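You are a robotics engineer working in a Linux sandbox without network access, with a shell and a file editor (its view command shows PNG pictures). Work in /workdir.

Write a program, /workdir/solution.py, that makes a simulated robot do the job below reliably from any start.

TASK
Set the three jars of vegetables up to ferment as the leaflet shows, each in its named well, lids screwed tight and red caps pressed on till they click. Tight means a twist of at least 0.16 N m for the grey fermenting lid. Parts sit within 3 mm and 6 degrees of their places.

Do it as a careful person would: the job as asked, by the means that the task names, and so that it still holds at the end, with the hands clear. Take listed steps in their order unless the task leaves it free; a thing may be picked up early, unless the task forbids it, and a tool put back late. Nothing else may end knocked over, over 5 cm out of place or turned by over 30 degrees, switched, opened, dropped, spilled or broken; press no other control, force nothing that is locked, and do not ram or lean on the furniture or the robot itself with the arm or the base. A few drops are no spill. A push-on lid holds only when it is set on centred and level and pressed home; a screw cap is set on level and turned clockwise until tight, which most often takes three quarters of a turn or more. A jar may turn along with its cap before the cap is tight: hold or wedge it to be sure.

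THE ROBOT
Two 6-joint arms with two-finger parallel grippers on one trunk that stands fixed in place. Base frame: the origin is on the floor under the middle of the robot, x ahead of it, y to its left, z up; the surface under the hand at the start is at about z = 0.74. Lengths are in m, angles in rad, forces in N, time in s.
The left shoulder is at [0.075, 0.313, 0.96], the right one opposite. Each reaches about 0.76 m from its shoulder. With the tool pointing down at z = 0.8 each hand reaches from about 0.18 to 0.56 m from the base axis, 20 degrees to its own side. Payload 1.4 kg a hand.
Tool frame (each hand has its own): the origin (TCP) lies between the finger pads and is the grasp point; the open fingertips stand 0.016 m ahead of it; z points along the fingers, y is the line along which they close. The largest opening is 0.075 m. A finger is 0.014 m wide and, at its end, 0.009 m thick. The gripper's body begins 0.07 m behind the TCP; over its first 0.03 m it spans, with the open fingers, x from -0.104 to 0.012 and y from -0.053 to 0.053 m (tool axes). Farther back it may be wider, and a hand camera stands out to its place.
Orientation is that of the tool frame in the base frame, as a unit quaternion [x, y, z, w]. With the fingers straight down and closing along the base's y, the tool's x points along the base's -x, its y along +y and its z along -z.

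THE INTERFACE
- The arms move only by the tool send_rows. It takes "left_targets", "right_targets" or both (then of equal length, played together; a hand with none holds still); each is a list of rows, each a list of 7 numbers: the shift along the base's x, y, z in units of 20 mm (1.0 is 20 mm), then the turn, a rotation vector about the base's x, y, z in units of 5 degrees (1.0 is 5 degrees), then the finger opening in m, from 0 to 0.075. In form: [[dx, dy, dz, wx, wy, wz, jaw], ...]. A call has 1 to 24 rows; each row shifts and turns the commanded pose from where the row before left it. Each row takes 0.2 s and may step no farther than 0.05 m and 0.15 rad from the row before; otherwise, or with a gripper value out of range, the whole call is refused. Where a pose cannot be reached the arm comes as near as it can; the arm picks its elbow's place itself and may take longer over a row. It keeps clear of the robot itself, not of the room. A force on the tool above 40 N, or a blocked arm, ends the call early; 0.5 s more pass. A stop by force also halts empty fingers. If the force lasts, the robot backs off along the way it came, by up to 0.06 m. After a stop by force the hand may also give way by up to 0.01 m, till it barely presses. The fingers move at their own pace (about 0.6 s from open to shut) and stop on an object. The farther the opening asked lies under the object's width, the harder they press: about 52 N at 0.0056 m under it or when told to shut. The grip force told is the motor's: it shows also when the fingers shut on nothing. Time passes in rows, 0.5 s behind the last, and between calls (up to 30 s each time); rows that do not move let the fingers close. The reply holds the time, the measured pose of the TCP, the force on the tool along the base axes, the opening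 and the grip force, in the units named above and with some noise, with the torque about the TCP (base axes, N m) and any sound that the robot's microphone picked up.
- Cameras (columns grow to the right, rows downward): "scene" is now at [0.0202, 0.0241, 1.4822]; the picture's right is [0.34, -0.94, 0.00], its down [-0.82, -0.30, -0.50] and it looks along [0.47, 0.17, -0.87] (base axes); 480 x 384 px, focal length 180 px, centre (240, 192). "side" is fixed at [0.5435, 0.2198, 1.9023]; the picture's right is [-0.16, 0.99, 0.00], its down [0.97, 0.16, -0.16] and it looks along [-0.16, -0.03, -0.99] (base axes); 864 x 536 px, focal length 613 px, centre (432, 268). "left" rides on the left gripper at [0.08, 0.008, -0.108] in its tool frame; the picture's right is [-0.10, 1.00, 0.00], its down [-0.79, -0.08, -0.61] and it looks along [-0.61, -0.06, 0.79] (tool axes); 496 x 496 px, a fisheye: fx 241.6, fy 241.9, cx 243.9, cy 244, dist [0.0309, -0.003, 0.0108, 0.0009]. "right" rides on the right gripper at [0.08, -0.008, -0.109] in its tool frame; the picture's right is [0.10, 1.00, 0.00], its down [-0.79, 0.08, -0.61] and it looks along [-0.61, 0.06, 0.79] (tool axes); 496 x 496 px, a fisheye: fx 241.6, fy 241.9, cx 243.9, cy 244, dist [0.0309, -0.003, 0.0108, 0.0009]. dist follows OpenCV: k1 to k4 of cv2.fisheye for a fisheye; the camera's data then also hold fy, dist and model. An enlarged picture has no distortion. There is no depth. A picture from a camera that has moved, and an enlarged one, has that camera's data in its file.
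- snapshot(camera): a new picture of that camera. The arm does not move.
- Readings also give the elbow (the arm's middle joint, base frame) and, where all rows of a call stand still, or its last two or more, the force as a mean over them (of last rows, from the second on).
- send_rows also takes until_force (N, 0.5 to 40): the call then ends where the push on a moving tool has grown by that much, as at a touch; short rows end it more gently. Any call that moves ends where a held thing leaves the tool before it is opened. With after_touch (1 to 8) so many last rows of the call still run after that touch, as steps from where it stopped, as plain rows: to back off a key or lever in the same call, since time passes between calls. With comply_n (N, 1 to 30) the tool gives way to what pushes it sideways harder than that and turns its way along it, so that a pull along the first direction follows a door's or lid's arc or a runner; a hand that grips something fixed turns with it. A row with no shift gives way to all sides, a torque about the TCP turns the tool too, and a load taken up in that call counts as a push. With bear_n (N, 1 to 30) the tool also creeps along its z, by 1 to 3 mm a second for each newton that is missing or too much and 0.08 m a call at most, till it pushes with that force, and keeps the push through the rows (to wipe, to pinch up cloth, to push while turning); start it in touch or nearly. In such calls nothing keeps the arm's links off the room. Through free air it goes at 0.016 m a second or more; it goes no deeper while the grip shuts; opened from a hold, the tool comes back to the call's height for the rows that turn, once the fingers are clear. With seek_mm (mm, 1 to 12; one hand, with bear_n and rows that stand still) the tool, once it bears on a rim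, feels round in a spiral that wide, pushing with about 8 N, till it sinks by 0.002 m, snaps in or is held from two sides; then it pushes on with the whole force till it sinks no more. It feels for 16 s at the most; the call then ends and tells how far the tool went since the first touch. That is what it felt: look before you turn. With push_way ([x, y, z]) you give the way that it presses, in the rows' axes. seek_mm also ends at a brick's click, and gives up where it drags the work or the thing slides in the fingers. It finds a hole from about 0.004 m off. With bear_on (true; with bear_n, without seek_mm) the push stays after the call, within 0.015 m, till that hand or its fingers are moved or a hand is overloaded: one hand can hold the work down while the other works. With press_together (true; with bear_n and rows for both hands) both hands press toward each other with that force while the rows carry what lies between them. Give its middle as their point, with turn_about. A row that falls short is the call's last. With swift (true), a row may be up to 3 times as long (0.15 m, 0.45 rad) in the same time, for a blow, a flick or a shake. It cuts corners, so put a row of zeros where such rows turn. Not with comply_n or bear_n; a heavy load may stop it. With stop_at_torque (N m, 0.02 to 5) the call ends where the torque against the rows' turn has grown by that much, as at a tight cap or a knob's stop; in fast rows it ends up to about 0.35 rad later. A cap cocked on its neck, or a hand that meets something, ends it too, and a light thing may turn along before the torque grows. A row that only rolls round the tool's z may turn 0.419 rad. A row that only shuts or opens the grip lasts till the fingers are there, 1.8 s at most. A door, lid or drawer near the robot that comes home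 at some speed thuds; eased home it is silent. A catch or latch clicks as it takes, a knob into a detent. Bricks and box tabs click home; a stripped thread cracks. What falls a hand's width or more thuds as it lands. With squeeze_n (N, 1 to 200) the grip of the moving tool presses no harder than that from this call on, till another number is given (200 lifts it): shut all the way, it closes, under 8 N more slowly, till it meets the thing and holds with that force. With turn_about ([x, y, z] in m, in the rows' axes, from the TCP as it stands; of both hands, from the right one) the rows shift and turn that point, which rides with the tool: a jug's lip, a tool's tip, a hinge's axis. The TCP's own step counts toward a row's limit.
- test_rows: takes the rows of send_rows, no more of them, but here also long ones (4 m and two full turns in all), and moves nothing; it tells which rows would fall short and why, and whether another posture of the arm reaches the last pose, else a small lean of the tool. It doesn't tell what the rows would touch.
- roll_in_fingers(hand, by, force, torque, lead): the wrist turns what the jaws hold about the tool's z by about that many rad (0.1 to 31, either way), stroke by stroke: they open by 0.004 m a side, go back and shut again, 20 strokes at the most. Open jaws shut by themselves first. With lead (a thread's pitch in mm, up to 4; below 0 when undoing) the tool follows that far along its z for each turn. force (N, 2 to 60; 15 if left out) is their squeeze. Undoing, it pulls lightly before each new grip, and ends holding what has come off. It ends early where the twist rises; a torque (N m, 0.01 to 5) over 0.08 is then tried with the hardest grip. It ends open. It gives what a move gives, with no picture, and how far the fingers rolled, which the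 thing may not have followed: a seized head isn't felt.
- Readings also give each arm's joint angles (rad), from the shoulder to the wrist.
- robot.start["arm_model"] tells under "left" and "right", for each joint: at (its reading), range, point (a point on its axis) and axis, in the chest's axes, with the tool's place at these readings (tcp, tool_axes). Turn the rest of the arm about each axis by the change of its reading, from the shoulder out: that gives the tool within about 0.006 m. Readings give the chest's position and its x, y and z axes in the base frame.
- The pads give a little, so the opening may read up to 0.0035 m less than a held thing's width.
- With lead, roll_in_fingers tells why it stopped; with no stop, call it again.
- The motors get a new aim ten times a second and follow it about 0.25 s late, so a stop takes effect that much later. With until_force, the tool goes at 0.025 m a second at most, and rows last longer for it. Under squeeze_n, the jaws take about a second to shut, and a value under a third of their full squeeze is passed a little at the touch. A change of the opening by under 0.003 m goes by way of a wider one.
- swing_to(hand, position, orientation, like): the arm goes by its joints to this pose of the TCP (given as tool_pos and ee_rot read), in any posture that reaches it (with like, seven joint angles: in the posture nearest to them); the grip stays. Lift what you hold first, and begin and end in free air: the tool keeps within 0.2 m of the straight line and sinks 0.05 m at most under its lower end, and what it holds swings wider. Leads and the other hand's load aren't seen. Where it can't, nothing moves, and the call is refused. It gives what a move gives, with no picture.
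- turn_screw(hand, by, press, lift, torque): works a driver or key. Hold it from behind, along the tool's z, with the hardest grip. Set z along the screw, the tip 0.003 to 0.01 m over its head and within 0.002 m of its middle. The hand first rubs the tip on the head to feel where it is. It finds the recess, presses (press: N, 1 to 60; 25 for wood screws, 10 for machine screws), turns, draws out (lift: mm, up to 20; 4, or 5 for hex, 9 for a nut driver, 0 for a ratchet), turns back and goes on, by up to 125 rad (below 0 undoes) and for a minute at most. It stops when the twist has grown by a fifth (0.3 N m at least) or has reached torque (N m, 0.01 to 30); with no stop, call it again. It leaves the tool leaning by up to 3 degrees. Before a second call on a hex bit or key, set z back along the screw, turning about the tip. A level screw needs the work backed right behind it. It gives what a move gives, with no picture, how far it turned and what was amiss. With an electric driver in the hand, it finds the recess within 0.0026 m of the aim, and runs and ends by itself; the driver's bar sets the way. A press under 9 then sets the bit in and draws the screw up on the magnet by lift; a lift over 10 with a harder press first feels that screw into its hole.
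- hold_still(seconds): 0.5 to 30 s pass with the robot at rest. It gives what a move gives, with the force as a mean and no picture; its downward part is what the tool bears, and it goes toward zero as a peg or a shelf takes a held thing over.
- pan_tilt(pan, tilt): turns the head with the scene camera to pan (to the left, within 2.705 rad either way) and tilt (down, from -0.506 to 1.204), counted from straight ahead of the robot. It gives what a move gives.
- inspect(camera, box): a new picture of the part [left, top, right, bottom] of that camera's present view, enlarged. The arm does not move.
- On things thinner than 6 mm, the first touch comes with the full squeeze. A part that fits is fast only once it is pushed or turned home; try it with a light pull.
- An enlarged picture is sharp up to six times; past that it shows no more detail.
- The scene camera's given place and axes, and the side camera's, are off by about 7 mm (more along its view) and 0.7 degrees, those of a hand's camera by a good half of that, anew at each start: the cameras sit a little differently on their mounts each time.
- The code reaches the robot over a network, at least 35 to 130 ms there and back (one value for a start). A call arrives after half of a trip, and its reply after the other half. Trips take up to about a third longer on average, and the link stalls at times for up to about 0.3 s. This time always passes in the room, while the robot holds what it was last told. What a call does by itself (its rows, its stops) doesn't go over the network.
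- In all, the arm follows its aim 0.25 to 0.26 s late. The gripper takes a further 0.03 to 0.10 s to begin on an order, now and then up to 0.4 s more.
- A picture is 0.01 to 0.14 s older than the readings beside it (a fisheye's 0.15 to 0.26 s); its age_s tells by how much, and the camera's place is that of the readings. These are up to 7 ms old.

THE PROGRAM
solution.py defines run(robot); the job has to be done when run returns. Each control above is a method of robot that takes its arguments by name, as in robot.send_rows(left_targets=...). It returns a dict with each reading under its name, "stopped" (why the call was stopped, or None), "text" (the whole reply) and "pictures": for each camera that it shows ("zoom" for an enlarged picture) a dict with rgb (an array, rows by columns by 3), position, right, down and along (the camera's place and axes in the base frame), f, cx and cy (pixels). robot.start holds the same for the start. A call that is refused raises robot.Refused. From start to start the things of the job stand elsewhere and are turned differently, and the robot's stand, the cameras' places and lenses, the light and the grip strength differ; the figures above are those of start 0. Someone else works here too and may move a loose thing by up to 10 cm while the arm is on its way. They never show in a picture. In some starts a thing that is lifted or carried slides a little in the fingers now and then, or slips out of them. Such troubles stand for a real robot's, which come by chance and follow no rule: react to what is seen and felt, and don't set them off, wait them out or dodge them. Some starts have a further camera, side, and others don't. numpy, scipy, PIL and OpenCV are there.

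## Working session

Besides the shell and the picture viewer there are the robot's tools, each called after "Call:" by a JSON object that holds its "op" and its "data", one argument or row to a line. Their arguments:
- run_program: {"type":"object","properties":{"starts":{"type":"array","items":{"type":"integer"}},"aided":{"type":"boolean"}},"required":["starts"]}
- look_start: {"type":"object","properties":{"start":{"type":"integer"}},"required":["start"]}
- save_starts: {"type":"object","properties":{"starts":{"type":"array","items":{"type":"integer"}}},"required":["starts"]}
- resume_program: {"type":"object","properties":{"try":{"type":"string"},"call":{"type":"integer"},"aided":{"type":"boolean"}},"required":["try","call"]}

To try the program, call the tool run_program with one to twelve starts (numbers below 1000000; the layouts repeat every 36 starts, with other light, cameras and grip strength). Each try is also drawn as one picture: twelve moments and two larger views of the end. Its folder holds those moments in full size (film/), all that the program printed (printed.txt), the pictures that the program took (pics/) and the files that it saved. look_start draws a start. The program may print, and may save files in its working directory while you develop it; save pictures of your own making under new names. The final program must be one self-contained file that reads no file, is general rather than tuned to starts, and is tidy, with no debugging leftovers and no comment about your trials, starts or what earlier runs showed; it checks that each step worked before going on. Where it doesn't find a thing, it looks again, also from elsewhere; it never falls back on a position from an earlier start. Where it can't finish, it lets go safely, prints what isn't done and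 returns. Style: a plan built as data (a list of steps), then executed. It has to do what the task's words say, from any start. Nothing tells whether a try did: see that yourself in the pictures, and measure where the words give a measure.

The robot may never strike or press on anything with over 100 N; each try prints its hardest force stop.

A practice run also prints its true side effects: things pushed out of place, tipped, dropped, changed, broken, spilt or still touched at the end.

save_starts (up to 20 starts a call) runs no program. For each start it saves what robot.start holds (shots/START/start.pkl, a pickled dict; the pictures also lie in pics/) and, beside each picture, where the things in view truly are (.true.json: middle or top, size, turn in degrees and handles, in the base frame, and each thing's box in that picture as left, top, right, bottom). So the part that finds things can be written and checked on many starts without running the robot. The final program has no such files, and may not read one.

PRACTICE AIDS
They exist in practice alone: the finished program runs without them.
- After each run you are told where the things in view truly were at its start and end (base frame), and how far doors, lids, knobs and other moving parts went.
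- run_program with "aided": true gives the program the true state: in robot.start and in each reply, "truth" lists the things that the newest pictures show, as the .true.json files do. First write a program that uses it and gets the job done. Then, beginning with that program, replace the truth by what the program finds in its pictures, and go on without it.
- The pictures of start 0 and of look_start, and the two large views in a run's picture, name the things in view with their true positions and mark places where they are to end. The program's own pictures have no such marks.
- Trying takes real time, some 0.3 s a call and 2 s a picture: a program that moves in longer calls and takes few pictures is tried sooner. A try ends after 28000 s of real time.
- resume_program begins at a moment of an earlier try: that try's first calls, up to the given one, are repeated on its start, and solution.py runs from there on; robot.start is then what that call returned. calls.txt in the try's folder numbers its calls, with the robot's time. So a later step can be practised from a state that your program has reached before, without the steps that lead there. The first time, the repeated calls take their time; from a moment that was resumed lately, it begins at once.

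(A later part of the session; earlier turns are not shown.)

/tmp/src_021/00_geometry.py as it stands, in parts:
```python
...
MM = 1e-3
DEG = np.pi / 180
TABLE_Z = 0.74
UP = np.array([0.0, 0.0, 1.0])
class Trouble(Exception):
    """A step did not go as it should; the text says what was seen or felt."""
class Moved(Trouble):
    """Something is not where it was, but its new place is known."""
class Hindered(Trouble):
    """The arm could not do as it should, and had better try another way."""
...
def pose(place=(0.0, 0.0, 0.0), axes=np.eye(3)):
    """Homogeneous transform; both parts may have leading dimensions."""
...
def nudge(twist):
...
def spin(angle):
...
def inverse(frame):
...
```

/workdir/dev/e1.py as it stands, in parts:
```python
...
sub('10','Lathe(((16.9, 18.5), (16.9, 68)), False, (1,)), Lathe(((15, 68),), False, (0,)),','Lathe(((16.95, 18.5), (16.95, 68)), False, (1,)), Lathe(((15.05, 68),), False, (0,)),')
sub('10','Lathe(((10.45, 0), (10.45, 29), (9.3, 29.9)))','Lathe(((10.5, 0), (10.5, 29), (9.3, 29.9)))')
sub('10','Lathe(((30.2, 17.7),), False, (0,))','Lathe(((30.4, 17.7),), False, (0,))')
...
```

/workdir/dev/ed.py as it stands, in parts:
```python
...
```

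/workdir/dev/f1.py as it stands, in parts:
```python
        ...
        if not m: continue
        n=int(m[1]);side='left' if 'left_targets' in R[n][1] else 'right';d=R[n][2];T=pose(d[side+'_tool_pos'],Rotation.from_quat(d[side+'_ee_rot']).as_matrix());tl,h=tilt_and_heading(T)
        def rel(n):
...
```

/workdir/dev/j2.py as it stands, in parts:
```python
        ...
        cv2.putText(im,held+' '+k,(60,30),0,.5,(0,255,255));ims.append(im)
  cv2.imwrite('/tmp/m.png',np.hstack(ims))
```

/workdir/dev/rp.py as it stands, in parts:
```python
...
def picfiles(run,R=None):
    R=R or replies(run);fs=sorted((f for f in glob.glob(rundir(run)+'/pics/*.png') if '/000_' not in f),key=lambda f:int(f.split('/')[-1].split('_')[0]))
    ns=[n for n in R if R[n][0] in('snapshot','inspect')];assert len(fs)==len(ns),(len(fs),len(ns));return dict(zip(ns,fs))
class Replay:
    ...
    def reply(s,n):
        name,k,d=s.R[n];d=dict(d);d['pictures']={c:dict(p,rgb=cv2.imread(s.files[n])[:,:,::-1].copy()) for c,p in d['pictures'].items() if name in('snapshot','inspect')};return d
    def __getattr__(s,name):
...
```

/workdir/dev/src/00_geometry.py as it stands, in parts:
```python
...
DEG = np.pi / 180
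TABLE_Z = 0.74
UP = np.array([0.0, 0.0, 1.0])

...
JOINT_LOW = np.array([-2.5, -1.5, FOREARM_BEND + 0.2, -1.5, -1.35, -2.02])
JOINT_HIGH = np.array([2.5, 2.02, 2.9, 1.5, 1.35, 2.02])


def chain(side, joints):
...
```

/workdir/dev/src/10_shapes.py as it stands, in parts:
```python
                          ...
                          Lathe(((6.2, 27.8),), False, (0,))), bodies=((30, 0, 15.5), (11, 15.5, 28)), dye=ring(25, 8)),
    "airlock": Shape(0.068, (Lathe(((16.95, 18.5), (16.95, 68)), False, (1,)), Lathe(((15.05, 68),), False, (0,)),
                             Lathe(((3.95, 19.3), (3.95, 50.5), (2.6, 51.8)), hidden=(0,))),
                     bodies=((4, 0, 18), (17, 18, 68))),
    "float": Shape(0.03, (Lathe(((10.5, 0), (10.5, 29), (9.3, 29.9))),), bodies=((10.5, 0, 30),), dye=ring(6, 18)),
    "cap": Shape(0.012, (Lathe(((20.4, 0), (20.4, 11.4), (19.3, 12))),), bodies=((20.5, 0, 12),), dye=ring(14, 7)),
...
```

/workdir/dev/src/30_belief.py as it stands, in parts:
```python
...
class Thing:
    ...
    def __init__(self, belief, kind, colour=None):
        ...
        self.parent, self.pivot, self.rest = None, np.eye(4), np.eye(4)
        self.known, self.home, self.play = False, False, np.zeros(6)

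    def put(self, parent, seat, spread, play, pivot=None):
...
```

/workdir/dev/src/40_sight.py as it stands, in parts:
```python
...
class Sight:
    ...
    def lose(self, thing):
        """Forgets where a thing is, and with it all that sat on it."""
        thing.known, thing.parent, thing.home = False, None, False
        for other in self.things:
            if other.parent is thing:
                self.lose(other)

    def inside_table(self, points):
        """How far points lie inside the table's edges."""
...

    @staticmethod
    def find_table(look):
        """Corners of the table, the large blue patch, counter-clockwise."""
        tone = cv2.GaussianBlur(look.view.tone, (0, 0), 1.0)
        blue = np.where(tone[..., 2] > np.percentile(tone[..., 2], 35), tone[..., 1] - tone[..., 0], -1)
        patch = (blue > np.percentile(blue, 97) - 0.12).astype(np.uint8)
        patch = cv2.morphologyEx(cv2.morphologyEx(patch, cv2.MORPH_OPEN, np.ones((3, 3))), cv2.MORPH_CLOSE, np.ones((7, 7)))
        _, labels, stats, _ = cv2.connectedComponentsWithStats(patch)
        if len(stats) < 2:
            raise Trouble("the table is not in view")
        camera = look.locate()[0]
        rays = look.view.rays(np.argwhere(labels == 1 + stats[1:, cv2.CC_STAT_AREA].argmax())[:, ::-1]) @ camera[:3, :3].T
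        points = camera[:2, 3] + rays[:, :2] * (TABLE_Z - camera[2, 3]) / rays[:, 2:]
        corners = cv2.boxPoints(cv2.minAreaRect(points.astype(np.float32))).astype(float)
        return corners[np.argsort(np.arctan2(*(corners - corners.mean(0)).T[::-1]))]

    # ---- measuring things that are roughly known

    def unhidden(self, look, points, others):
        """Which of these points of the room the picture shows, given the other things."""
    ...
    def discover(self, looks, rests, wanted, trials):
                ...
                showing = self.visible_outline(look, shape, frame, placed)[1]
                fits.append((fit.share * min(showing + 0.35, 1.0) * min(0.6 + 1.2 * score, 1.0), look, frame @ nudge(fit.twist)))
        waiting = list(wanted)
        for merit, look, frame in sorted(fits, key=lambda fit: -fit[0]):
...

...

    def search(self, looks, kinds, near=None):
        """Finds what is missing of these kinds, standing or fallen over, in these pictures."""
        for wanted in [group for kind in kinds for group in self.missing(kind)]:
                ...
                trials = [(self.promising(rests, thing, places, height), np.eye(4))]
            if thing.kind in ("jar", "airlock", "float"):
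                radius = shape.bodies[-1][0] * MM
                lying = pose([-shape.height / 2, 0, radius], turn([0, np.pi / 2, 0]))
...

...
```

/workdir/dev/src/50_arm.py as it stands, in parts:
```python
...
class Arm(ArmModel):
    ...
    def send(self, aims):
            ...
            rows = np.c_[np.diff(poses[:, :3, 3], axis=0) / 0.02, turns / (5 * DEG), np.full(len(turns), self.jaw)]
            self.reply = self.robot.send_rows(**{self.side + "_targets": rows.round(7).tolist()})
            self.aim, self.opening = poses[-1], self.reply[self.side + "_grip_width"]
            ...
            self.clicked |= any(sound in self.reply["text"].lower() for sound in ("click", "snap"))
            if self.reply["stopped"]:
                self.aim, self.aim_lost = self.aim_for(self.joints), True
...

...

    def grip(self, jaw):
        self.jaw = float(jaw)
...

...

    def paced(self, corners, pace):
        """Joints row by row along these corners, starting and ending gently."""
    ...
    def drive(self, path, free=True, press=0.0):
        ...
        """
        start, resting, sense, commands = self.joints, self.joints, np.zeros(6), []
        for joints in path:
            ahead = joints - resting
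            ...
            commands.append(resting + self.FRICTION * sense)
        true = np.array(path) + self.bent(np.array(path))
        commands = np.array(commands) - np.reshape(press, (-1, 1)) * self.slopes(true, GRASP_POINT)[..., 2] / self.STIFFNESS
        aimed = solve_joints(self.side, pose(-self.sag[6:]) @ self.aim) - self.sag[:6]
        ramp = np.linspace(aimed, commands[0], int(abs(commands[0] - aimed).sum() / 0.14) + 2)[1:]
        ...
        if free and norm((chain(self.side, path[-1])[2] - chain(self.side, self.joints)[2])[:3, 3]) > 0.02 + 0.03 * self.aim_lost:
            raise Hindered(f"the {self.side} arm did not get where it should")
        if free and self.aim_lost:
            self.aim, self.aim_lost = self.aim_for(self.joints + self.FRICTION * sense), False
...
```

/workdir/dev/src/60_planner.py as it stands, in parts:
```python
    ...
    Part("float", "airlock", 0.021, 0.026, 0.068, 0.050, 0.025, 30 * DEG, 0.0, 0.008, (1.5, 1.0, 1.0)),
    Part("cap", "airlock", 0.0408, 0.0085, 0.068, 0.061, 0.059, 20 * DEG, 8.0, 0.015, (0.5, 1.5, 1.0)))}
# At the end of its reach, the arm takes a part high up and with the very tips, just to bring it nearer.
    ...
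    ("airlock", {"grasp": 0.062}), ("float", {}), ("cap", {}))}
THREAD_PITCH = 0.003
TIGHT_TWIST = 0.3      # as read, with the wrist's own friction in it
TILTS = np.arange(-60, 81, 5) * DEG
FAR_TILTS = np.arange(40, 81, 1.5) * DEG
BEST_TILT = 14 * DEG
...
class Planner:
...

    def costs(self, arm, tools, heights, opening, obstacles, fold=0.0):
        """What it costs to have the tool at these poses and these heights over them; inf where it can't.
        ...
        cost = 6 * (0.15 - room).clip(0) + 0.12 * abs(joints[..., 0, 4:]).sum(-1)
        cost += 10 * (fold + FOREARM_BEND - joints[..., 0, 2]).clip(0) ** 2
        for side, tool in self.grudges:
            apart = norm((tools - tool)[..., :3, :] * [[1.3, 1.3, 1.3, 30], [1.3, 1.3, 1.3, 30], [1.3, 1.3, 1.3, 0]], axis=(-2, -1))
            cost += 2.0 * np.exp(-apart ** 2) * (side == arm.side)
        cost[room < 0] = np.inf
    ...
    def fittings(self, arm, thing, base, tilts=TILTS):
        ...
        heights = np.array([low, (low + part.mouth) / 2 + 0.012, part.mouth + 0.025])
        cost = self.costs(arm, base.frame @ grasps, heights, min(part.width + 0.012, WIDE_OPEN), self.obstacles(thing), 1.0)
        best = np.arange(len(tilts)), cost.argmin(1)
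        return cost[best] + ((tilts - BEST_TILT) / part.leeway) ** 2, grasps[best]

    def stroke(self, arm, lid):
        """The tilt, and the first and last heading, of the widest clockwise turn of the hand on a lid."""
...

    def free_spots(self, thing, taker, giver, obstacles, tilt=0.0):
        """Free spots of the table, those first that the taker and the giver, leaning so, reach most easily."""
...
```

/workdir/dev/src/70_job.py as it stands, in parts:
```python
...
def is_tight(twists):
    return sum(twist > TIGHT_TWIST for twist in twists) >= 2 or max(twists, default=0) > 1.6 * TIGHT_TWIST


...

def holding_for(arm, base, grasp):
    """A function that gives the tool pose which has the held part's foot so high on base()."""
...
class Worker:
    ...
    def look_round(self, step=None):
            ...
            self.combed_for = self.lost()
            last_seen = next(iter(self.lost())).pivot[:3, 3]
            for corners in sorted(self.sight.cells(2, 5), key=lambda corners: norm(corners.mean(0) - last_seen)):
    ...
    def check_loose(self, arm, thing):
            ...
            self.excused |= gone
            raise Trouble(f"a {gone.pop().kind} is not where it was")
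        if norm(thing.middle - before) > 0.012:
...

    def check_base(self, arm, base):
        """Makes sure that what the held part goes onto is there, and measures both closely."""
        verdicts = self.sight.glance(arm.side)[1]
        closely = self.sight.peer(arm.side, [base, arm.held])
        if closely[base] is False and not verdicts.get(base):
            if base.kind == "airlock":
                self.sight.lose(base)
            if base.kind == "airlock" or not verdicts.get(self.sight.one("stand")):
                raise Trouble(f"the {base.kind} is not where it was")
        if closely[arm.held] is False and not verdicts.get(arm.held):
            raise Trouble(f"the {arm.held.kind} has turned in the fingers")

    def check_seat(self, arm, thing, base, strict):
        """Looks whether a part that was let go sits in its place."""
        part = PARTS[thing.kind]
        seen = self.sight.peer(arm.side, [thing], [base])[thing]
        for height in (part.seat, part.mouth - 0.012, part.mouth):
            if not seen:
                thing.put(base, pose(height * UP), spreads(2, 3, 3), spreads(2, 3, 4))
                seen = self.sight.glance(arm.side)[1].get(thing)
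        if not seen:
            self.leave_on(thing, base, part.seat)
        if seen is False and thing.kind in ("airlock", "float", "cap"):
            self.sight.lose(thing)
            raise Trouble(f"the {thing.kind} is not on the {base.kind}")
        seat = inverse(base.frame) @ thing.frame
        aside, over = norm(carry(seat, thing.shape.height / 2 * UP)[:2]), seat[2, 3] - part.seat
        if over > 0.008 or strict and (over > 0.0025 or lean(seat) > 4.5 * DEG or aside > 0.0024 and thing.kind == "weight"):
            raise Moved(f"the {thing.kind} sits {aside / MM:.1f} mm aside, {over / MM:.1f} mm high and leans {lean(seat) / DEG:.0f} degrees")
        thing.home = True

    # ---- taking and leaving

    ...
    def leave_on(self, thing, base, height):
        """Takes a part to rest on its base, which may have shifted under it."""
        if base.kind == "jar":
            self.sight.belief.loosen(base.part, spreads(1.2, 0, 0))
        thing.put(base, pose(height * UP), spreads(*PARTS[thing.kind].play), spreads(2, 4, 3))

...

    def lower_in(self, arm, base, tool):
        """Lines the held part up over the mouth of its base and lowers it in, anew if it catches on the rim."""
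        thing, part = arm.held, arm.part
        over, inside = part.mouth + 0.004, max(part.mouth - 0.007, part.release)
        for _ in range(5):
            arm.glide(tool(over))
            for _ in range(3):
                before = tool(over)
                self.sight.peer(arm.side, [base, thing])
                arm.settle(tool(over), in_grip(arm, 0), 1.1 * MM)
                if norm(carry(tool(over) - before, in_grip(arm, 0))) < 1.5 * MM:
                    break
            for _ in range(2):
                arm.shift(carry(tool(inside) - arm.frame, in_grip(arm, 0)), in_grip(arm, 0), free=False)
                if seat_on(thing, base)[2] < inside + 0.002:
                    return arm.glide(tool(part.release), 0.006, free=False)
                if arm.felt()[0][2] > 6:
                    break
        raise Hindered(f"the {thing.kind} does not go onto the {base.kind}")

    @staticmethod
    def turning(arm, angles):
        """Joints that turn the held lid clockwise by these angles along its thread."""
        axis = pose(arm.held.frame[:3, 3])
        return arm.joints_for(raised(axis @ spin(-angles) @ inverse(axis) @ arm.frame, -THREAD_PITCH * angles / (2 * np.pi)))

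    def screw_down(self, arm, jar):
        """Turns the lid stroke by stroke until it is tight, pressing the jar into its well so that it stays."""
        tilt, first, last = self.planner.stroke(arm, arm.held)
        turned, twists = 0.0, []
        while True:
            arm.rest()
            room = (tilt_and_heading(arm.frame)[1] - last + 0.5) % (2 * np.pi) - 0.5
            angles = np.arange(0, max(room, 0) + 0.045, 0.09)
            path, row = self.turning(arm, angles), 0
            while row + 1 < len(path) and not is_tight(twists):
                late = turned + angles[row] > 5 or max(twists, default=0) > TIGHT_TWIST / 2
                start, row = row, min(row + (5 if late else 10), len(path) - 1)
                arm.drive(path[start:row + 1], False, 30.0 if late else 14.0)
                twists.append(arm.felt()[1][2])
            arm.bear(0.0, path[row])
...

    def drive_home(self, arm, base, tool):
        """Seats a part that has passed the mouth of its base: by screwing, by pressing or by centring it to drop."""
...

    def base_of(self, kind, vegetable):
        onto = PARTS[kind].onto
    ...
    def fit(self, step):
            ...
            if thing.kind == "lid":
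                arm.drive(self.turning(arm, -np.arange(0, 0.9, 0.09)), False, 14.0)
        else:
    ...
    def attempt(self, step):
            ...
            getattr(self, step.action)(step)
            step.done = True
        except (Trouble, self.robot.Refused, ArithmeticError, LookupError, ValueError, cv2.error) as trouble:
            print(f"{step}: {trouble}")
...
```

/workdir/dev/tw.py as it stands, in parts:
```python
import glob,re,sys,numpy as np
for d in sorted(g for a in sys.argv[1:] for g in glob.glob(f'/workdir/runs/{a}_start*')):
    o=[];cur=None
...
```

```bash
cd /workdir/dev; cat > e2.py <<'EOF'
from ed import *
# table
sub('00','TABLE_Z = 0.74\n','TABLE_Z, TABLE_SIZE = 0.74, np.array([0.55, 1.17])\n')
cut('40','''    @staticmethod
    def find_table(look):''','    # ---- measuring things that are roughly known','''    @staticmethod
    def find_table(look):
        """Corners of the table, the bluest patch of its size, counter-clockwise."""
        blue = cv2.GaussianBlur(look.view.tone[..., 1] - look.view.tone[..., 0], (0, 0), 0.7)
        xs, ys = span(0.7, 0.01), span(1.3, 0.01)
        cells, size = grid(xs, ys, [0.0]), (TABLE_SIZE / 0.01).round().astype(int)
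        level, best = None, (-np.inf, None)
        for frame in pose([0.55, 0.2, TABLE_Z]) @ spin(span(25 * DEG, 1 * DEG)):
            points = look.local(carry(frame, cells))
            shown, values = look.view.shows(points), sample(blue, look.view.project(points))
            level = np.percentile(values[shown], 92) - 0.15 if level is None else level
            votes = (((values - level) / 0.08).clip(-1, 1) * shown).reshape(len(xs), len(ys))
            score = cv2.boxFilter(votes, -1, size[::-1].tolist(), borderType=cv2.BORDER_CONSTANT)
            best = max(best, (score.max(), frame @ pose(cells[score.argmax()])), key=lambda choice: choice[0])
        if best[0] < 0:
            raise Trouble("the table is not in view")
        return carry(best[1], np.c_[[(-1, -1), (1, -1), (1, 1), (-1, 1)] * TABLE_SIZE / 2, np.zeros(4)])[:, :2]

''')
# upright first
sub('40','''    def search(self, looks, kinds, near=None):
        """Finds what is missing of these kinds, standing or fallen over, in these pictures."""''','''    def search(self, looks, kinds, near=None):
        """Finds what is missing of these kinds in these pictures; near a given point, also what has fallen over."""''')
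sub('40','if thing.kind in ("jar", "airlock", "float"):\n                radius','if near is not None and thing.kind in ("airlock", "float"):\n                radius')
sub('40','''                fits.append((fit.share * min(showing + 0.35, 1.0) * min(0.6 + 1.2 * score, 1.0), look, frame @ nudge(fit.twist)))
''','''                merit = fit.share * min(showing + 0.35, 1.0) * min(0.6 + 1.2 * score, 1.0) * (0.85 if lean(frame) > 1 else 1.0)
                fits.append((merit, look, frame @ nudge(fit.twist)))
''')
sub('40','''        thing.known, thing.parent, thing.home = False, None, False
        for other in self.things:
            if other.parent is thing:
                self.lose(other)
''','''        for other in self.things:
            if other.parent is thing:
                self.lose(other)
        thing.last_seen, thing.known, thing.parent, thing.home = thing.middle, False, None, False
''')
sub('30','''        self.known, self.home, self.play = False, False, np.zeros(6)
''','''        self.known, self.home, self.play, self.last_seen = False, False, np.zeros(6), np.zeros(3)
''')
sub('70','last_seen = next(iter(self.lost())).pivot[:3, 3]','last_seen = max((thing.last_seen for thing in self.lost()), key=norm)')
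# arm
cut('50','''            if self.reply["stopped"]:''','    def grip(self, jaw):','''            if self.reply["stopped"] or "out of reach" in self.reply["text"]:
                self.aim, self.aim_lost = self.aim_for(self.joints), True
                raise Hindered(f"the {self.side} arm was stopped: {self.reply['stopped'] or 'out of reach'}")

    def aim_for(self, joints):
        """The pose to command for these joints: they sag, and the tool as a whole stays a little off."""
        joints = np.clip(joints + self.sag[:6], JOINT_LOW - JOINT_SPARE, JOINT_HIGH + JOINT_SPARE)
        return pose(self.sag[6:]) @ chain(self.side, joints)[2]

''')
sub('00','''JOINT_HIGH = np.array([2.5, 2.02, 2.9, 1.5, 1.35, 2.02])
''','''JOINT_HIGH = np.array([2.5, 2.02, 2.9, 1.5, 1.35, 2.02])
JOINT_SPARE = np.array([0.08, 0.036, 0.15, 0.036, 0.18, 0.036])    # from these limits to the joints' ends
''')
sub('50','''    def paced(self, corners, pace):''','''    def straining(self, joints, press):
        """How far the joints must be led for the hand to press straight down with this force."""
        return -np.asarray(press)[..., None] * self.slopes(joints + self.bent(joints), GRASP_POINT)[..., 2] / self.STIFFNESS

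    def paced(self, corners, pace):''')
sub('50','''        start, resting, sense, commands = self.joints, self.joints, np.zeros(6), []
''','''        path = np.clip(path, JOINT_LOW - JOINT_SPARE / 2, JOINT_HIGH + JOINT_SPARE / 2)
        start, resting, sense, commands = self.joints, self.joints, np.zeros(6), []
''')
sub('50','''        true = np.array(path) + self.bent(np.array(path))
        commands = np.array(commands) - np.reshape(press, (-1, 1)) * self.slopes(true, GRASP_POINT)[..., 2] / self.STIFFNESS
''','''        commands = np.array(commands) + self.straining(path, press)
''')
sub('50','''            raise Hindered(f"the {self.side} arm did not get where it should")
''','''            if norm(self.felt()[0]) < 10:
                self.aim, self.aim_lost = self.aim_for(self.joints), True
            raise Hindered(f"the {self.side} arm did not get where it should")
''')
# planner
sub('60','def costs(self, arm, tools, heights, opening, obstacles, fold=0.0):','def costs(self, arm, tools, heights, opening, obstacles, fold=0.0, press=0.0):')
sub('60','''        cost += 10 * (fold + FOREARM_BEND - joints[..., 0, 2]).clip(0) ** 2
''','''        cost += 10 * (fold + FOREARM_BEND - joints[..., 0, 2]).clip(0) ** 2
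        if press:
            cost += 6 * (0.03 - joint_room(joints[..., 0, :] + arm.straining(joints[..., 0, :], press))).clip(0)
''')
sub('60','''        cost = self.costs(arm, base.frame @ grasps, heights, min(part.width + 0.012, WIDE_OPEN), self.obstacles(thing), 1.0)
''','''        opening = min(part.width + 0.012, WIDE_OPEN)
        cost = self.costs(arm, base.frame @ grasps, heights, opening, self.obstacles(thing), 1.0, part.press)
''')
sub('60','0.068, 0.061, 0.059, 20 * DEG, 8.0,','0.068, 0.061, 0.059, 20 * DEG, 20.0,')
sub('60','TIGHT_TWIST = 0.3      # as read, with the wrist\'s own friction in it\n','TIGHT_TWIST = 0.3      # as read, with the wrist\'s own friction in it\nWEDGING_PRESS = 30.0   # keeps a jar from turning with its lid\n')
cut('60','    def stroke(self, arm, lid):','    def free_spots(','''    def ease(self, arm, joints, lid):
        """How far a hand on a lid is from a joint's end, a stretched elbow or a neighbour; it is steady above zero."""
        room = np.minimum(joint_room(joints), joint_room(joints + arm.straining(joints, WEDGING_PRESS)) + 0.03)
        gaps = self.gaps(arm, joints, WIDE_OPEN, self.obstacles(lid))
        return np.min([3 * (room - 0.08), joints[:, 2] - FOREARM_BEND - 0.65, 100 * (gaps - 0.003)], 0)

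    def stroke(self, arm, lid):
        """The grasp from which the hand can turn a lid the farthest clockwise, and the least ease on that way."""
        away = lid.frame[:3, 3] - ARM_FOOT[arm.side]
        headings = np.arctan2(away[1], away[0]) - span(100 * DEG, 10 * DEG)
        tilts = np.radians([8, 14, 20, 26, 32, 38, 44])
        grasps = PARTS["lid"].held_at(headings[None], tilts[:, None])
        ease = self.ease(arm, arm.joints_for(pose(lid.frame[:3, 3]) @ grasps).reshape(-1, 6), lid).reshape(len(tilts), -1)
        level = min(max(ease[:, first:first + 7].min(1).max() for first in range(len(headings) - 6)), 0.0)
        if level < -0.35:
            raise Trouble("there is no room to turn the lid")
        widths = np.stack([(ease[:, first:] >= level).cumprod(1).sum(1) for first in range(len(headings))], 1)
        merit = widths * (1 - abs(tilts[:, None] - BEST_TILT))
        return grasps.reshape(-1, 4, 4)[merit.argmax()], level

''')
# job
sub('70','''    return sum(twist > TIGHT_TWIST for twist in twists) >= 2 or max(twists, default=0) > 1.6 * TIGHT_TWIST
''','''    return any(sum(twist > share * TIGHT_TWIST for twist in twists) >= count for share, count in ((1.6, 1), (1.0, 2), (0.87, 4)))
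''')
sub('70','''def holding_for(''','''def release_height(arm):
    """How low the held part's foot is to go on its base; round a float, the fingertips must stay over the rim."""
    if arm.held.kind != "float":
        return arm.part.release
    tips = carry(inverse(arm.held.frame) @ arm.frame, np.array([[0.007, 0, 0.016], [-0.007, 0, 0.016]]))
    return np.clip(arm.part.mouth + 0.004 - tips[:, 2].min(), arm.part.release, arm.part.mouth - 0.008)


def holding_for(''')
sub('70','raise Trouble(f"a {gone.pop().kind} is not where it was")','raise Trouble(f"one {gone.pop().kind} is not where it was")')
cut('70','    def check_base(self, arm, base):','    # ---- taking and leaving','''    def check_base(self, arm, base):
        """Makes sure that what the held part goes onto is there, and measures both closely."""
        verdicts = self.sight.glance(arm.side)[1]
        closely = self.sight.peer(arm.side, [base, arm.held])
        if closely[base] is False and not verdicts.get(self.sight.one("stand") if base.kind == "well" else base):
            if base.kind == "airlock":
                self.sight.lose(base)
            raise Trouble(f"the {base.kind} is not where it was")
        if closely[arm.held] is False and not verdicts.get(arm.held):
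            raise Trouble(f"the {arm.held.kind} has turned in the fingers")

    def check_seat(self, arm, thing, base, strict):
        """Looks whether a part that was let go sits in its place."""
        part = PARTS[thing.kind]
        seen = self.sight.peer(arm.side, [thing], [base])[thing]
        for height in (part.seat, part.mouth - 0.012, part.mouth):
            if not seen:
                thing.put(base, pose(height * UP), spreads(2, 3, 3), spreads(2, 3, 4))
                seen = self.sight.glance(arm.side)[1].get(thing)
        if not seen:
            self.leave_on(thing, base, part.seat)
        if seen is False and thing.kind in ("airlock", "float", "cap"):
            self.sight.lose(thing)
            raise Trouble(f"the {thing.kind} is not on the {base.kind}")
        seat = inverse(base.frame) @ thing.frame
        aside, over = norm(carry(seat, thing.shape.height / 2 * UP)[:2]), seat[2, 3] - part.seat
        amiss = over > 0.008 or strict and (over > 0.0025 or lean(seat) > 4.5 * DEG or aside > 0.0024 and not part.press)
        thing.home = not amiss or thing.kind == "float" and seat[2, 3] < part.release
        if amiss:
            raise Moved(f"the {thing.kind} sits {aside / MM:.1f} mm aside, {over / MM:.1f} mm high and leans {lean(seat) / DEG:.0f} degrees")

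''')
sub('70','''        if base.kind == "jar":
            self.sight.belief.loosen(base.part, spreads(1.2, 0, 0))
''','''        if base.kind == "jar":
            self.sight.belief.loosen(base.part, spreads(1.2 if thing.kind == "lid" else 0.4, 0, 0))
''')
cut('70','    def lower_in(self, arm, base, tool):','    def drive_home(','''    def lower_in(self, arm, base, tool):
        """Lines the held part up over the mouth of its base and lowers it in, a little aside if it keeps catching."""
        thing, part, release = arm.held, arm.part, release_height(arm)
        over, inside = part.mouth + 0.004, max(part.mouth - 0.007, release)
        for aside in np.array([(0, 0, 0), (0, 0, 0), (2, 0, 0), (-2, 0, 0), (0, 2, 0), (0, -2, 0)]) * MM:
            aside = pose(carry(spin(tilt_and_heading(arm.frame)[1]), aside))
            arm.glide(aside @ tool(over))
            for _ in range(3):
                before = tool(over)
                self.sight.peer(arm.side, [base, thing])
                arm.settle(aside @ tool(over), in_grip(arm, 0), 1.1 * MM)
                if norm(carry(tool(over) - before, in_grip(arm, 0))) < 1.5 * MM:
                    break
            for _ in range(2):
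                arm.shift(carry(aside @ tool(inside) - arm.frame, in_grip(arm, 0)), in_grip(arm, 0), free=False)
                if seat_on(thing, base)[2] < inside + 0.002:
                    return arm.glide(aside @ tool(release), 0.006, free=False)
                if arm.felt()[0][2] > 6:
                    break
            self.sight.belief.loosen(base.part, spreads(0.6 * (base.kind == "jar"), 0, 0))
        raise Trouble(f"the {thing.kind} does not go onto the {base.kind}")

    def turning(self, arm, angle, level):
        """Joints that turn the held lid clockwise along its thread, by this angle or as far as they stay steady."""
        angles = np.arange(0, angle, TURN_STEP * np.sign(angle))
        axis = pose(arm.held.frame[:3, 3])
        path = arm.joints_for(raised(axis @ spin(-angles) @ inverse(axis) @ arm.frame, -THREAD_PITCH * angles / (2 * np.pi)))
        ease = self.planner.ease(arm, path, arm.held)
        return path[:1 + (ease[1:] > np.clip(ease[0], -0.35, level) - 0.04).cumprod().sum()]

    def screw_down(self, arm, jar):
        """Turns the lid stroke by stroke until it is tight, pressing the jar into its well so that it stays."""
        turned, twists = 0.0, []
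        for _ in range(20):
            grasp, level = self.planner.stroke(arm, arm.held)
            arm.rest()
            path, row = self.turning(arm, 3.6, level), 0
            while row + 1 < len(path) and not is_tight(twists):
                late = turned + row * TURN_STEP > 5 or max(twists, default=0) > TIGHT_TWIST / 2
                start, row = row, min(row + (5 if late else 10), len(path) - 1)
                arm.drive(path[start:row + 1], False, WEDGING_PRESS if late else 14.0)
                force, torque = arm.felt()
                if norm(force[:2]) > 13:
                    break
                twists.append(torque[2])
            arm.bear(0.0, path[row])
            turned += row * TURN_STEP
            if is_tight(twists):
                return
            if turned > 6 * np.pi:
                break
            self.regrip(arm, jar, grasp)
        raise Trouble("the lid does not get tight")

    def regrip(self, arm, jar, grasp):
        """Lets the lid go, turns the open hand back round it and takes it again."""
        lid, part = arm.held, arm.part
        axis = pose(lid.frame[:3, 3])
        self.leave_on(lid, jar, seat_on(lid, jar)[2])
        self.let_go(arm, WIDE_OPEN)
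        away = spin(-np.arctan2(*(axis[:3, 3] - ARM_FOOT[arm.side])[1::-1]))
        tilts, headings = np.linspace(tilt_and_heading(away @ arm.frame), tilt_and_heading(away @ grasp), 12).T
        arm.travel(arm.joints_for(axis @ inverse(away) @ part.held_at(headings, tilts)))
        self.sight.peer(arm.side, [lid])
        arm.settle(pose(lid.frame[:3, 3]) @ grasp, GRASP_POINT, 1.3 * MM)
        self.take_up(arm, lid, part)

''')
sub('60','THREAD_PITCH = 0.003\n','THREAD_PITCH, TURN_STEP = 0.003, 0.09\n')
cut('70','''        self.sight.peer(arm.side, [base, thing])
        if not part.press:''','    def base_of(','''        release = release_height(arm)
        self.sight.peer(arm.side, [base, thing])
        if not part.press:
            for _ in range(2):
                arm.settle(tool(release), in_grip(arm, thing.shape.height / 2), 0.8 * MM)
        if seat_on(thing, base)[2] > release + 0.004:
            raise Trouble(f"the {thing.kind} does not go home")

''')
sub('70','arm.drive(self.turning(arm, -np.arange(0, 0.9, 0.09)), False, 14.0)','arm.drive(self.turning(arm, -0.9, 0.0), False, 14.0)')
sub('70','''        self.leave_on(thing, base, part.seat)
        self.let_go(arm, part.wider)
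''','''        self.leave_on(thing, base, part.seat)
        thing.home = thing.kind == "float"
        self.let_go(arm, part.wider)
''')
sub('70','''            step.done = True
''','''            step.done, self.planner.grudges = True, []
''')
EOF
python e2.py; cat > q2.py <<'EOF'
from rp import *
ims=[]
for run in sorted(glob.glob('/workdir/runs/02[01]_start*')):
    R=Replay(run);n=min(n for n in R.R if R.R[n][0]=='snapshot');v=View(R.reply(n)['pictures']['scene']);t=time.time();T=Sight.find_table(Look(v,lambda:fixed(v.told),None))
    im=canvas(v);px=v.project(carry(inverse(v.told),np.c_[T,[TABLE_Z]*4]));cv2.polylines(im,[px.round().astype(np.int32)],True,(0,255,0));cv2.putText(im,run[-8:],(100,130),0,.5,(0,255,255));ims.append(im[110:290,90:420])
    print(run[-11:],T.mean(0).round(3),'yaw %.0f'%(np.arctan2(*(T[1]-T[0])[::-1])/DEG),'%.2fs'%(time.time()-t))
cv2.imwrite('/tmp/m.png',np.vstack([np.hstack(ims[i:i+4]) for i in range(0,12,4)]))
EOF
python q2.py
```

```text
/020_start0 [0.52  0.209] yaw 1 0.30s
/020_start2 [0.47 0.2 ] yaw 0 0.29s
/021_start1 [0.521 0.251] yaw -1 0.29s
021_start12 [0.57 0.16] yaw 0 0.29s
021_start15 [0.57 0.26] yaw 0 0.29s
/021_start3 [0.46 0.12] yaw 0 0.29s
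/021_start4 [0.529 0.15 ] yaw -1 0.26s
/021_start5 [0.46  0.222] yaw -1 0.29s
/021_start6 [0.58 0.21] yaw 0 0.29s
/021_start7 [0.562 0.09 ] yaw 1 0.23s
/021_start8 [0.46 0.15] yaw 0 0.27s
/021_start9 [0.62 0.11] yaw 0 0.30s
```

View /tmp/m.png

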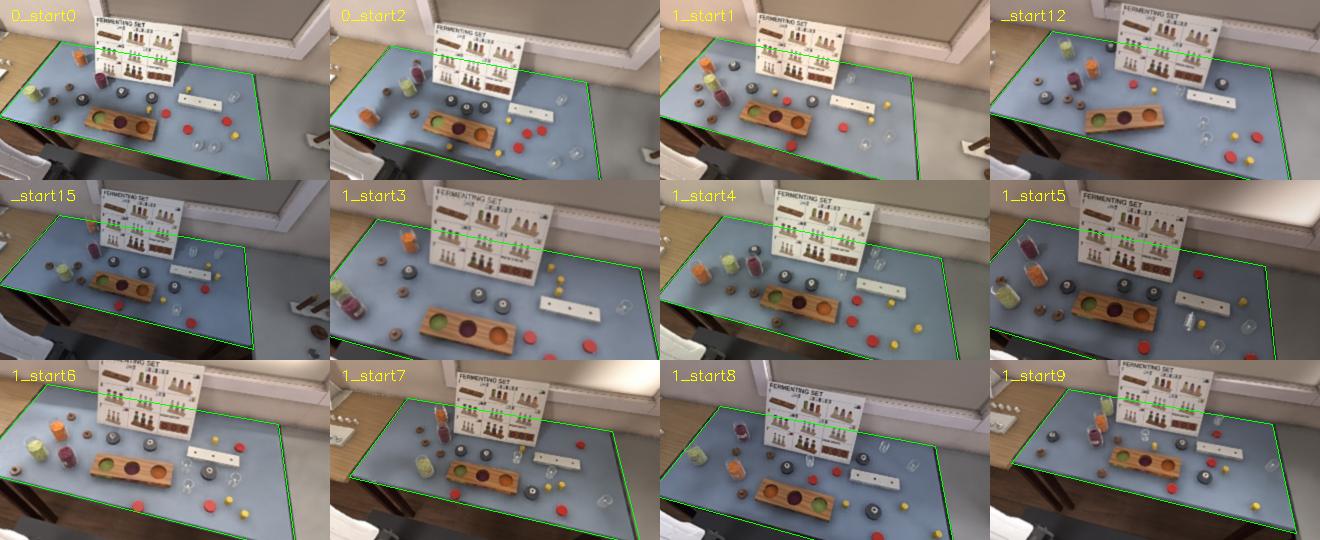

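```bash
cd /workdir/dev; cat lib.py | head -50; cat p2.py
```

```text
"""dev: load the sources into one namespace"""
import glob,os,json,pickle
os.environ.setdefault('OMP_NUM_THREADS','1')
for _f in sorted(glob.glob('/workdir/dev/src/*.py')): exec(compile(open(_f).read(),_f,'exec'))
np.set_printoptions(precision=4,suppress=True,linewidth=170)
from montage import montage
def load(f):
    d=json.load(open(f[:-4]+'.json'));d['rgb']=cv2.imread(f)[:,:,::-1].copy();return d
def probe(run):
    log=[l for l in pickle.load(open(run+'/log.pkl','rb')) if l[0]=='pic'];fs=sorted(glob.glob(run+'/pics/*.png'))[4:]
    return [dict(cam=l[1],box=l[2],tag=l[3],pic=load(f),r=l[5],truth=l[6],f=f) for l,f in zip(log,fs)]
def tool_of(r,h): return pose(r[h+'_tool_pos'],Rotation.from_quat(r[h+'_ee_rot']).as_matrix())
def canvas(v,scale=1,gamma=1): return cv2.resize((255*(v.image[:,:,::-1]/255)**gamma).astype(np.uint8),None,fx=scale,fy=scale,interpolation=cv2.INTER_CUBIC)
def dots(im,px,scale=1,col=(0,255,0),r=.8):
    for x,y in (px+.5)*scale-.5:
        if abs(x)<5000 and abs(y)<5000: cv2.circle(im,(int(x*16),int(y*16)),int(16*r),col,-1,cv2.LINE_AA,4)
    return im
# offline planner dry run on the saved layouts: truth parts + furniture found in the side picture
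from lib import *
from truth import truth
import sys,time,types
src=open('src/70_job.py').read()
def world(i):
    st=pickle.load(open(f'../shots/{i}/start.pkl','rb'));W=Worker(types.SimpleNamespace(start=st));S=W.sight
    f=f'furn{i}.pkl'
    if not os.path.exists(f):
        v=View(st['pictures']['side']);look=Look(v,lambda:fixed(v.told),None);S.table=S.find_table(look)
        p=look.local(S.table_points(.012));t=sample(v.tone,v.project(p))[v.shows(p)];t=t[(t[:,1]-t[:,0]>.1)&(t[:,2]>4)];look.table_tone=np.median(t,0)
        S.search([look],('leaflet','rack','stand','jar','cap','lid'));T=[np.array(t['centre']) for t in truth(i)]
        pickle.dump((S.table,[(t.kind,t.frame) for t in S.things if t.known and (t.kind in('leaflet','rack') or t.kind in('lid','cap') and min(norm(t.middle-c) for c in T)>.035)]),open(f,'wb'))
        for t in S.things: t.known=False
    S.table,F=pickle.load(open(f,'rb'))
    for t in truth(i):
        k=t['name'].split()[-1];c=np.array(t['centre'])
        th=S.one('jar',t['name'].split()[0]) if k=='jar' else next(x for x in S.all(k) if not x.known)
        if k=='stand':
            S.lay(th,pose([*c[:2],TABLE_Z])@spin(t['yaw']*DEG+np.pi/2),2)
            for j,n in enumerate(VEGETABLES): S.one('well',n).put(th,pose([0,(1-j)*WELL_PITCH,WELL_FLOOR]),np.zeros(6),np.zeros(6))
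        elif t['tilt']>45: S.lay(th,pose([*c[:2],TABLE_Z])@spin(t['yaw']*DEG)@pose([-.034,0,.017],turn([0,np.pi/2,0])),2)
        else: S.lay(th,pose([*c[:2],TABLE_Z]),2)
    for k,fr in F:
        for x in S.all(k):
            if not x.known: S.lay(x,fr,2);break
    for a in W.arms.values(): a.joints=W.park_joints(a)
    S.aimed={'left','right'}
    return W,[k for k,_ in F]
def do(W,m,base):
    a,t=m.arm,m.thing;part=m.part;P=W.planner
    for o in W.arms.values():
        if o is not a: P.route(o,W.park_joints(o));o.joints=W.park_joints(o)
    tool=t.frame@m.grasp;a.opening=a.jaw=part.opening;P.route(a,a.joints_for(raised(tool,part.hover)))
    t.put(a,inverse(m.grasp),np.zeros(6),np.zeros(6));a.held=t;a.opening=part.width;a.jaw=0;a.part=part;a.joints=a.joints_for(raised(tool,.025));tl=tilt_of(a)
    try:
        if m.spot is None: c,gr=P.fittings(a,t,base,tl);g2=a.joints_for(holding_for(a,lambda:base.frame,gr[0])(part.mouth+.025))
        else: c,gr=P.grasps(a,t,pose(m.spot),part,tl);g2=a.joints_for(holding_for(a,lambda:pose(m.spot),gr[0])(.02))
        P.route(a,g2);a.joints=g2
    finally:
        a.held=None
        if m.spot is None: t.put(base,pose([0,0,part.seat]),np.zeros(6),np.zeros(6))
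        else: W.sight.lay(t,pose(m.spot),2);a.joints=a.joints_for(raised(t.frame@gr[0],part.hover))
    if t.kind=='lid' and m.spot is None: P.stroke(a,t)
def dry(i):
    W,F=world(i);S=W.sight;P=W.planner;out=[];t0=time.time();stack={v:{'well':S.one('well',v)} for v in VEGETABLES}
    def run(m,base,tag):
        p=m.thing.middle;s=f"{tag}{m.thing.kind[:3]}{m.arm.side[0].upper()}"+(f"{m.cost:.1f}@{p[0]:.2f},{p[1]:.2f}t{tilt_and_heading(m.grasp)[0]/DEG:.0f}" if m.cost>3.5 or tag else '')+('*' if m.part.short else '')+('>' if m.spot is not None else '')
        try: do(W,m,base)
        except Trouble as e: s+=f'!!{e}'
        out.append(s)
    for kind in PARTS:
        if kind in('jar','airlock'):
            for t in S.things:
                if t.is_loose():
                    m=P.way_out(t)
                    if m: run(m,None,'OUT')
        for v in VEGETABLES:
            base=stack[v][PARTS[kind].onto]
            for _ in range(4):
                L=[t for t in S.all(kind) if t.is_loose() and t.colour in(kind,v)]
                m=P.best_move(L,base) if L else None
                if m and not np.isfinite(m.cost): out.append(f'!!INF {kind} {[t.middle[:2].round(3).tolist() for t in L]}');[S.lose(t) for t in L];m=None
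                if m is None: t=next(x for x in S.all(kind) if not x.known and x.colour in(kind,v));t.put(base,pose([0,0,PARTS[kind].seat]),np.zeros(6),np.zeros(6));stack[v][kind]=t;break
                run(m,base,'')
                if m.spot is None: stack[v][kind]=m.thing;break
    print(i,[k for k in('leaflet','rack') if k not in F],' '.join(out),'%.0fs'%(time.time()-t0),flush=True)
if __name__=='__main__':
    for i in map(int,sys.argv[1:]): dry(i)
```

```bash
cd /workdir/dev; cat > p3.py <<'EOF'
from p2 import *
for i in map(int,sys.argv[1:]):
    W,F=world(i);S=W.sight;P=W.planner;o=[]
    for v,j,l in zip(VEGETABLES,S.all('jar'),S.all('lid')):
        j.put(S.one('well',v),pose(),np.zeros(6),np.zeros(6));l.put(j,pose([0,0,.092]),np.zeros(6),np.zeros(6))
    for l in S.all('lid'):
        c={a:P.fittings(a,l,l.parent)[0].min() for a in W.arms.values()};a=min(c,key=c.get)
        try: g,lev=P.stroke(a,l)
        except Trouble as e: o.append('!!');continue
        a.joints=a.joints_for(pose(l.frame[:3,3])@g);p=l.parent;fr=l.frame;l.put(a,inverse(a.frame)@fr,np.zeros(6),np.zeros(6));a.held=l
        n=len(W.turning(a,3.6,lev));a.held=None;l.put(p,pose([0,0,.092]),np.zeros(6),np.zeros(6))
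        o.append(f"{a.side[0]} d{norm((fr[:3,3]-ARM_FOOT[a.side])[:2]):.2f} c{c[a]:.1f} t{tilt_and_heading(g)[0]/DEG:.0f} lev{lev:.2f} {(n-1)*.09/DEG:.0f}deg")
    print(i,' | '.join(o))
EOF
python p3.py $(seq 0 17)
```

```text
0 l d0.28 c0.0 t14 lev0.00 201deg | l d0.29 c0.0 t14 lev0.00 201deg | l d0.32 c0.0 t14 lev0.00 201deg
1 l d0.32 c0.0 t14 lev0.00 201deg | l d0.31 c0.0 t14 lev0.00 201deg | l d0.34 c0.0 t14 lev0.00 201deg
2 l d0.26 c0.0 t14 lev0.00 201deg | l d0.28 c0.0 t14 lev0.00 201deg | l d0.32 c0.0 t14 lev0.00 201deg
3 l d0.27 c0.0 t14 lev0.00 201deg | l d0.31 c0.0 t14 lev0.00 201deg | l d0.38 c0.0 t14 lev0.00 201deg
4 l d0.31 c0.0 t14 lev0.00 201deg | l d0.34 c0.0 t14 lev0.00 201deg | l d0.39 c0.0 t14 lev0.00 201deg
5 l d0.30 c0.0 t14 lev0.00 201deg | l d0.32 c0.0 t14 lev0.00 201deg | l d0.37 c0.0 t14 lev0.00 201deg
6 l d0.37 c0.0 t14 lev0.00 201deg | l d0.40 c0.0 t14 lev0.00 201deg | l d0.44 c0.0 t14 lev0.00 201deg
7 l d0.37 c0.0 t14 lev0.00 201deg | l d0.40 c0.0 t14 lev0.00 201deg | l d0.46 c0.0 t14 lev0.00 201deg
8 l d0.35 c0.0 t14 lev0.00 201deg | l d0.29 c0.0 t14 lev0.00 201deg | l d0.26 c0.0 t14 lev0.00 201deg
9 l d0.43 c0.0 t14 lev0.00 201deg | l d0.46 c0.0 t14 lev0.00 201deg | l d0.51 c0.5 t32 lev0.00 144deg
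10 l d0.30 c0.0 t14 lev0.00 201deg | l d0.35 c0.0 t14 lev0.00 201deg | l d0.42 c0.0 t14 lev0.00 201deg
11 l d0.34 c0.0 t14 lev0.00 201deg | l d0.34 c0.0 t14 lev0.00 201deg | l d0.37 c0.0 t14 lev0.00 201deg
12 l d0.30 c0.0 t14 lev0.00 201deg | l d0.36 c0.0 t14 lev0.00 201deg | l d0.43 c0.0 t14 lev0.00 201deg
13 l d0.36 c0.0 t14 lev0.00 201deg | l d0.36 c0.0 t14 lev0.00 201deg | l d0.40 c0.0 t14 lev0.00 201deg
14 l d0.32 c0.0 t14 lev0.00 201deg | l d0.35 c0.0 t14 lev0.00 201deg | l d0.40 c0.0 t14 lev0.00 201deg
15 l d0.37 c0.0 t14 lev0.00 201deg | l d0.37 c0.0 t14 lev0.00 201deg | l d0.39 c0.0 t14 lev0.00 201deg
16 l d0.37 c0.0 t14 lev0.00 201deg | l d0.38 c0.0 t14 lev0.00 201deg | l d0.41 c0.0 t14 lev0.00 201deg
17 l d0.34 c0.0 t14 lev0.00 201deg | l d0.34 c0.0 t14 lev0.00 201deg | l d0.36 c0.0 t14 lev0.00 201deg
```

```bash
cd /workdir/dev; cat > r1.py <<'EOF'
# tolerant open-loop replay of fit steps with the present perception; prints held-minus-base error (along heading, across, up) at each close look
import rp
from rp import *
import sys,io,re
class Loose(Replay):
    def __getattr__(s,name):
        if name.startswith('__'): raise AttributeError(name)
        def f(**k):
            if name=='send_rows':
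                if s.n+1 in s.R and s.R[s.n+1][0]=='send_rows' and s.n<s.until: s.n+=1
                m=s.n
                while s.R[m][0]!='send_rows': m-=1
                return dict(s.reply(m),stopped=None,text='')
            while s.n+1 in s.R and s.R[s.n+1][0]=='send_rows': s.n+=1
            if s.n>=s.until or s.n+1 not in s.R or s.R[s.n+1][0]!=name: raise End('end')
            s.n+=1;return s.reply(s.n)
        return f
_drive=Arm.drive
def drive(s,path,free=True,press=0.):
    s.parked=False;s.send([s.aim])
Arm.drive=drive
def grip(s,jaw):
    s.jaw=jaw;R=s.robot.robot;key=s.side+'_targets'
    while R.n+1 in R.R and R.R[R.n+1][0]=='send_rows':
        s.send([s.aim]);k=R.R[R.n][1].get(key)
        if k and len(k)==1 and (k[0][6]==0)==(jaw==0) and not any(k[0][:6]): return
Arm.grip=grip
OUT=[]
_peer=Sight.peer
def peer(s,side,things,*a,**k):
    r=_peer(s,side,things,*a,**k)
    if len(things)==2 and things[1].in_hand():
        b,h=things;x,y=true_of(s,b),true_of(s,h)
        if x and y:
            e=(h.middle-y['centre'])-(b.middle-x['centre']);hd=tilt_and_heading(s.arms[side].frame)
            OUT.append((h.kind,side,round(hd[0]/DEG),round(seat_on(h,b)[2]*1e3),*(spin(-hd[1])[:3,:3]@e*1e3).round(1)))
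    return r
Sight.peer=peer
rp.LOG=open(os.devnull,'w')
exec(os.environ.get('PATCH',''))
def go(run,kinds):
    cks=checkpoints(run);R=Loose(run)
    for a,b in zip(cks,cks[1:]):
        R.n,R.until=a,b;W,plan=undump(f'{rundir(run)}/ck_{a:04d}.pkl',Counter(R,a));st=W.next_step(plan)
        if not st or st.kind not in kinds or W.trouble or st.tries: continue
        for t in W.sight.things: t.shape=SHAPES[t.kind]
        n=len(OUT)
        try: W.fit(st)
        except (End,Trouble) as e: pass
        OUT[n:]=[(run[-11:],a,i,*o) for i,o in enumerate(OUT[n:])]
if __name__=='__main__':
    for run in sorted(g for a in sys.argv[3:] for g in glob.glob(f'/workdir/runs/{a}')): go(run,sys.argv[2].split(','))
    pickle.dump(OUT,open(sys.argv[1],'wb'))
EOF
cat > r2.py <<'EOF'
import pickle,sys,numpy as np
np.set_printoptions(precision=2,suppress=True)
O=[o for f in sys.argv[1:] if f[0]!='-' for o in pickle.load(open(f,'rb'))]
for k in dict.fromkeys(o[3] for o in O):
    for name,sel in(('hover',lambda o:o[2]==0),('over',lambda o:o[2]==1),('later',lambda o:o[2]>1)):
        a=np.array([o[7:] for o in O if o[3]==k and sel(o)])
        if len(a): print(k,name,len(a),'mean',a.mean(0),'sd',a.std(0),'max %.1f'%np.hypot(a[:,0],a[:,1]).max())
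if '-v' in sys.argv:
    for o in O: print(*o)
EOF
time (python r1.py /tmp/a1.pkl float '020_start*' '021_start1[25]' '021_start3' & python r1.py /tmp/a2.pkl float '021_start[5679]' ; wait); python r2.py /tmp/a1.pkl /tmp/a2.pkl
```

```text
float hover 17 mean [ 0.92  0.29 -0.42] sd [0.66 0.42 0.47] max 1.9
float over 17 mean [ 0.78 -0.04 -1.03] sd [0.83 0.37 0.91] max 2.4
float later 19 mean [ 0.91  0.04 -0.99] sd [0.5  0.31 0.47] max 1.8
real	1m36.404s
user	2m33.091s
sys	0m3.743s
```

```bash
cd /workdir/dev; cat > r3.sh <<'EOF'
#!/bin/bash
# usage: r3.sh kinds  (PATCH in env)
python r1.py /tmp/a1.pkl $1 '020_start*' '021_start1[25]' '021_start3' & python r1.py /tmp/a2.pkl $1 '021_start[5679]' ; wait; python r2.py /tmp/a1.pkl /tmp/a2.pkl
EOF
chmod +x r3.sh
echo float 10.4; PATCH='SHAPES["float"].lathes[0].profile=((10.4,0),(10.4,29),(9.2,29.9))' ./r3.sh float
echo air; PATCH='L=SHAPES["airlock"].lathes;L[0].profile=((17.1,18.5),(17.1,68));L[1].profile=((15.2,68),)' ./r3.sh float
echo context; PATCH='
_p=Sight.peer
Sight.peer=lambda s,side,things,context=():_p(s,side,things,[things[0].parent] if len(things)==2 else context)' ./r3.sh float
```

```text
float 10.4
float hover 19 mean [ 0.43  0.25 -0.07] sd [0.68 0.45 0.37] max 2.3
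float over 19 mean [ 0.26 -0.05 -0.58] sd [0.86 0.36 0.9 ] max 2.3
float later 21 mean [ 0.48  0.   -0.55] sd [0.51 0.35 0.52] max 1.4
air
float hover 17 mean [0.51 0.29 0.02] sd [0.64 0.4  0.45] max 1.6
float over 17 mean [ 0.14 -0.02 -0.34] sd [0.84 0.35 0.86] max 2.5
float later 19 mean [ 0.05  0.05 -0.13] sd [0.46 0.34 0.57] max 1.0
context
float hover 17 mean [ 0.98  0.29 -0.46] sd [0.68 0.42 0.46] max 2.0
float over 17 mean [ 0.82 -0.03 -1.06] sd [0.84 0.36 0.9 ] max 2.5
float later 19 mean [ 0.97  0.01 -0.96] sd [0.48 0.29 0.46] max 1.8
```

```bash
cd /workdir/dev; python - <<'EOF'
from ed import *
sub('10','Lathe(((16.95, 18.5), (16.95, 68)), False, (1,)), Lathe(((15.05, 68),), False, (0,)),','Lathe(((17.05, 18.5), (17.05, 68)), False, (1,)), Lathe(((15.15, 68),), False, (0,)),')
sub('10','Lathe(((10.5, 0), (10.5, 29), (9.3, 29.9)))','Lathe(((10.45, 0), (10.45, 29), (9.3, 29.9)))')
EOF
time ./r3.sh jar,weight,lid,airlock,float,cap
```

```text
Still running in the background as job /tmp/bash_jobs.1000/179d02256d23 (pid 5797).
```

```bash
ps aux | grep r1.py | head; cat /tmp/bash_jobs.1000/179d02256d23/stdout /tmp/bash_jobs.1000/179d02256d23/stderr; ls -la /tmp/a?.pkl
```

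```text
agent     6186  0.0  0.0   4320  2636 ?        S    14:42   0:00 grep r1.py
-rw-r--r-- 1 agent agent 12361 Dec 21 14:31 /tmp/a1.pkl
-rw-r--r-- 1 agent agent  2292 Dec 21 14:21 /tmp/a2.pkl
```

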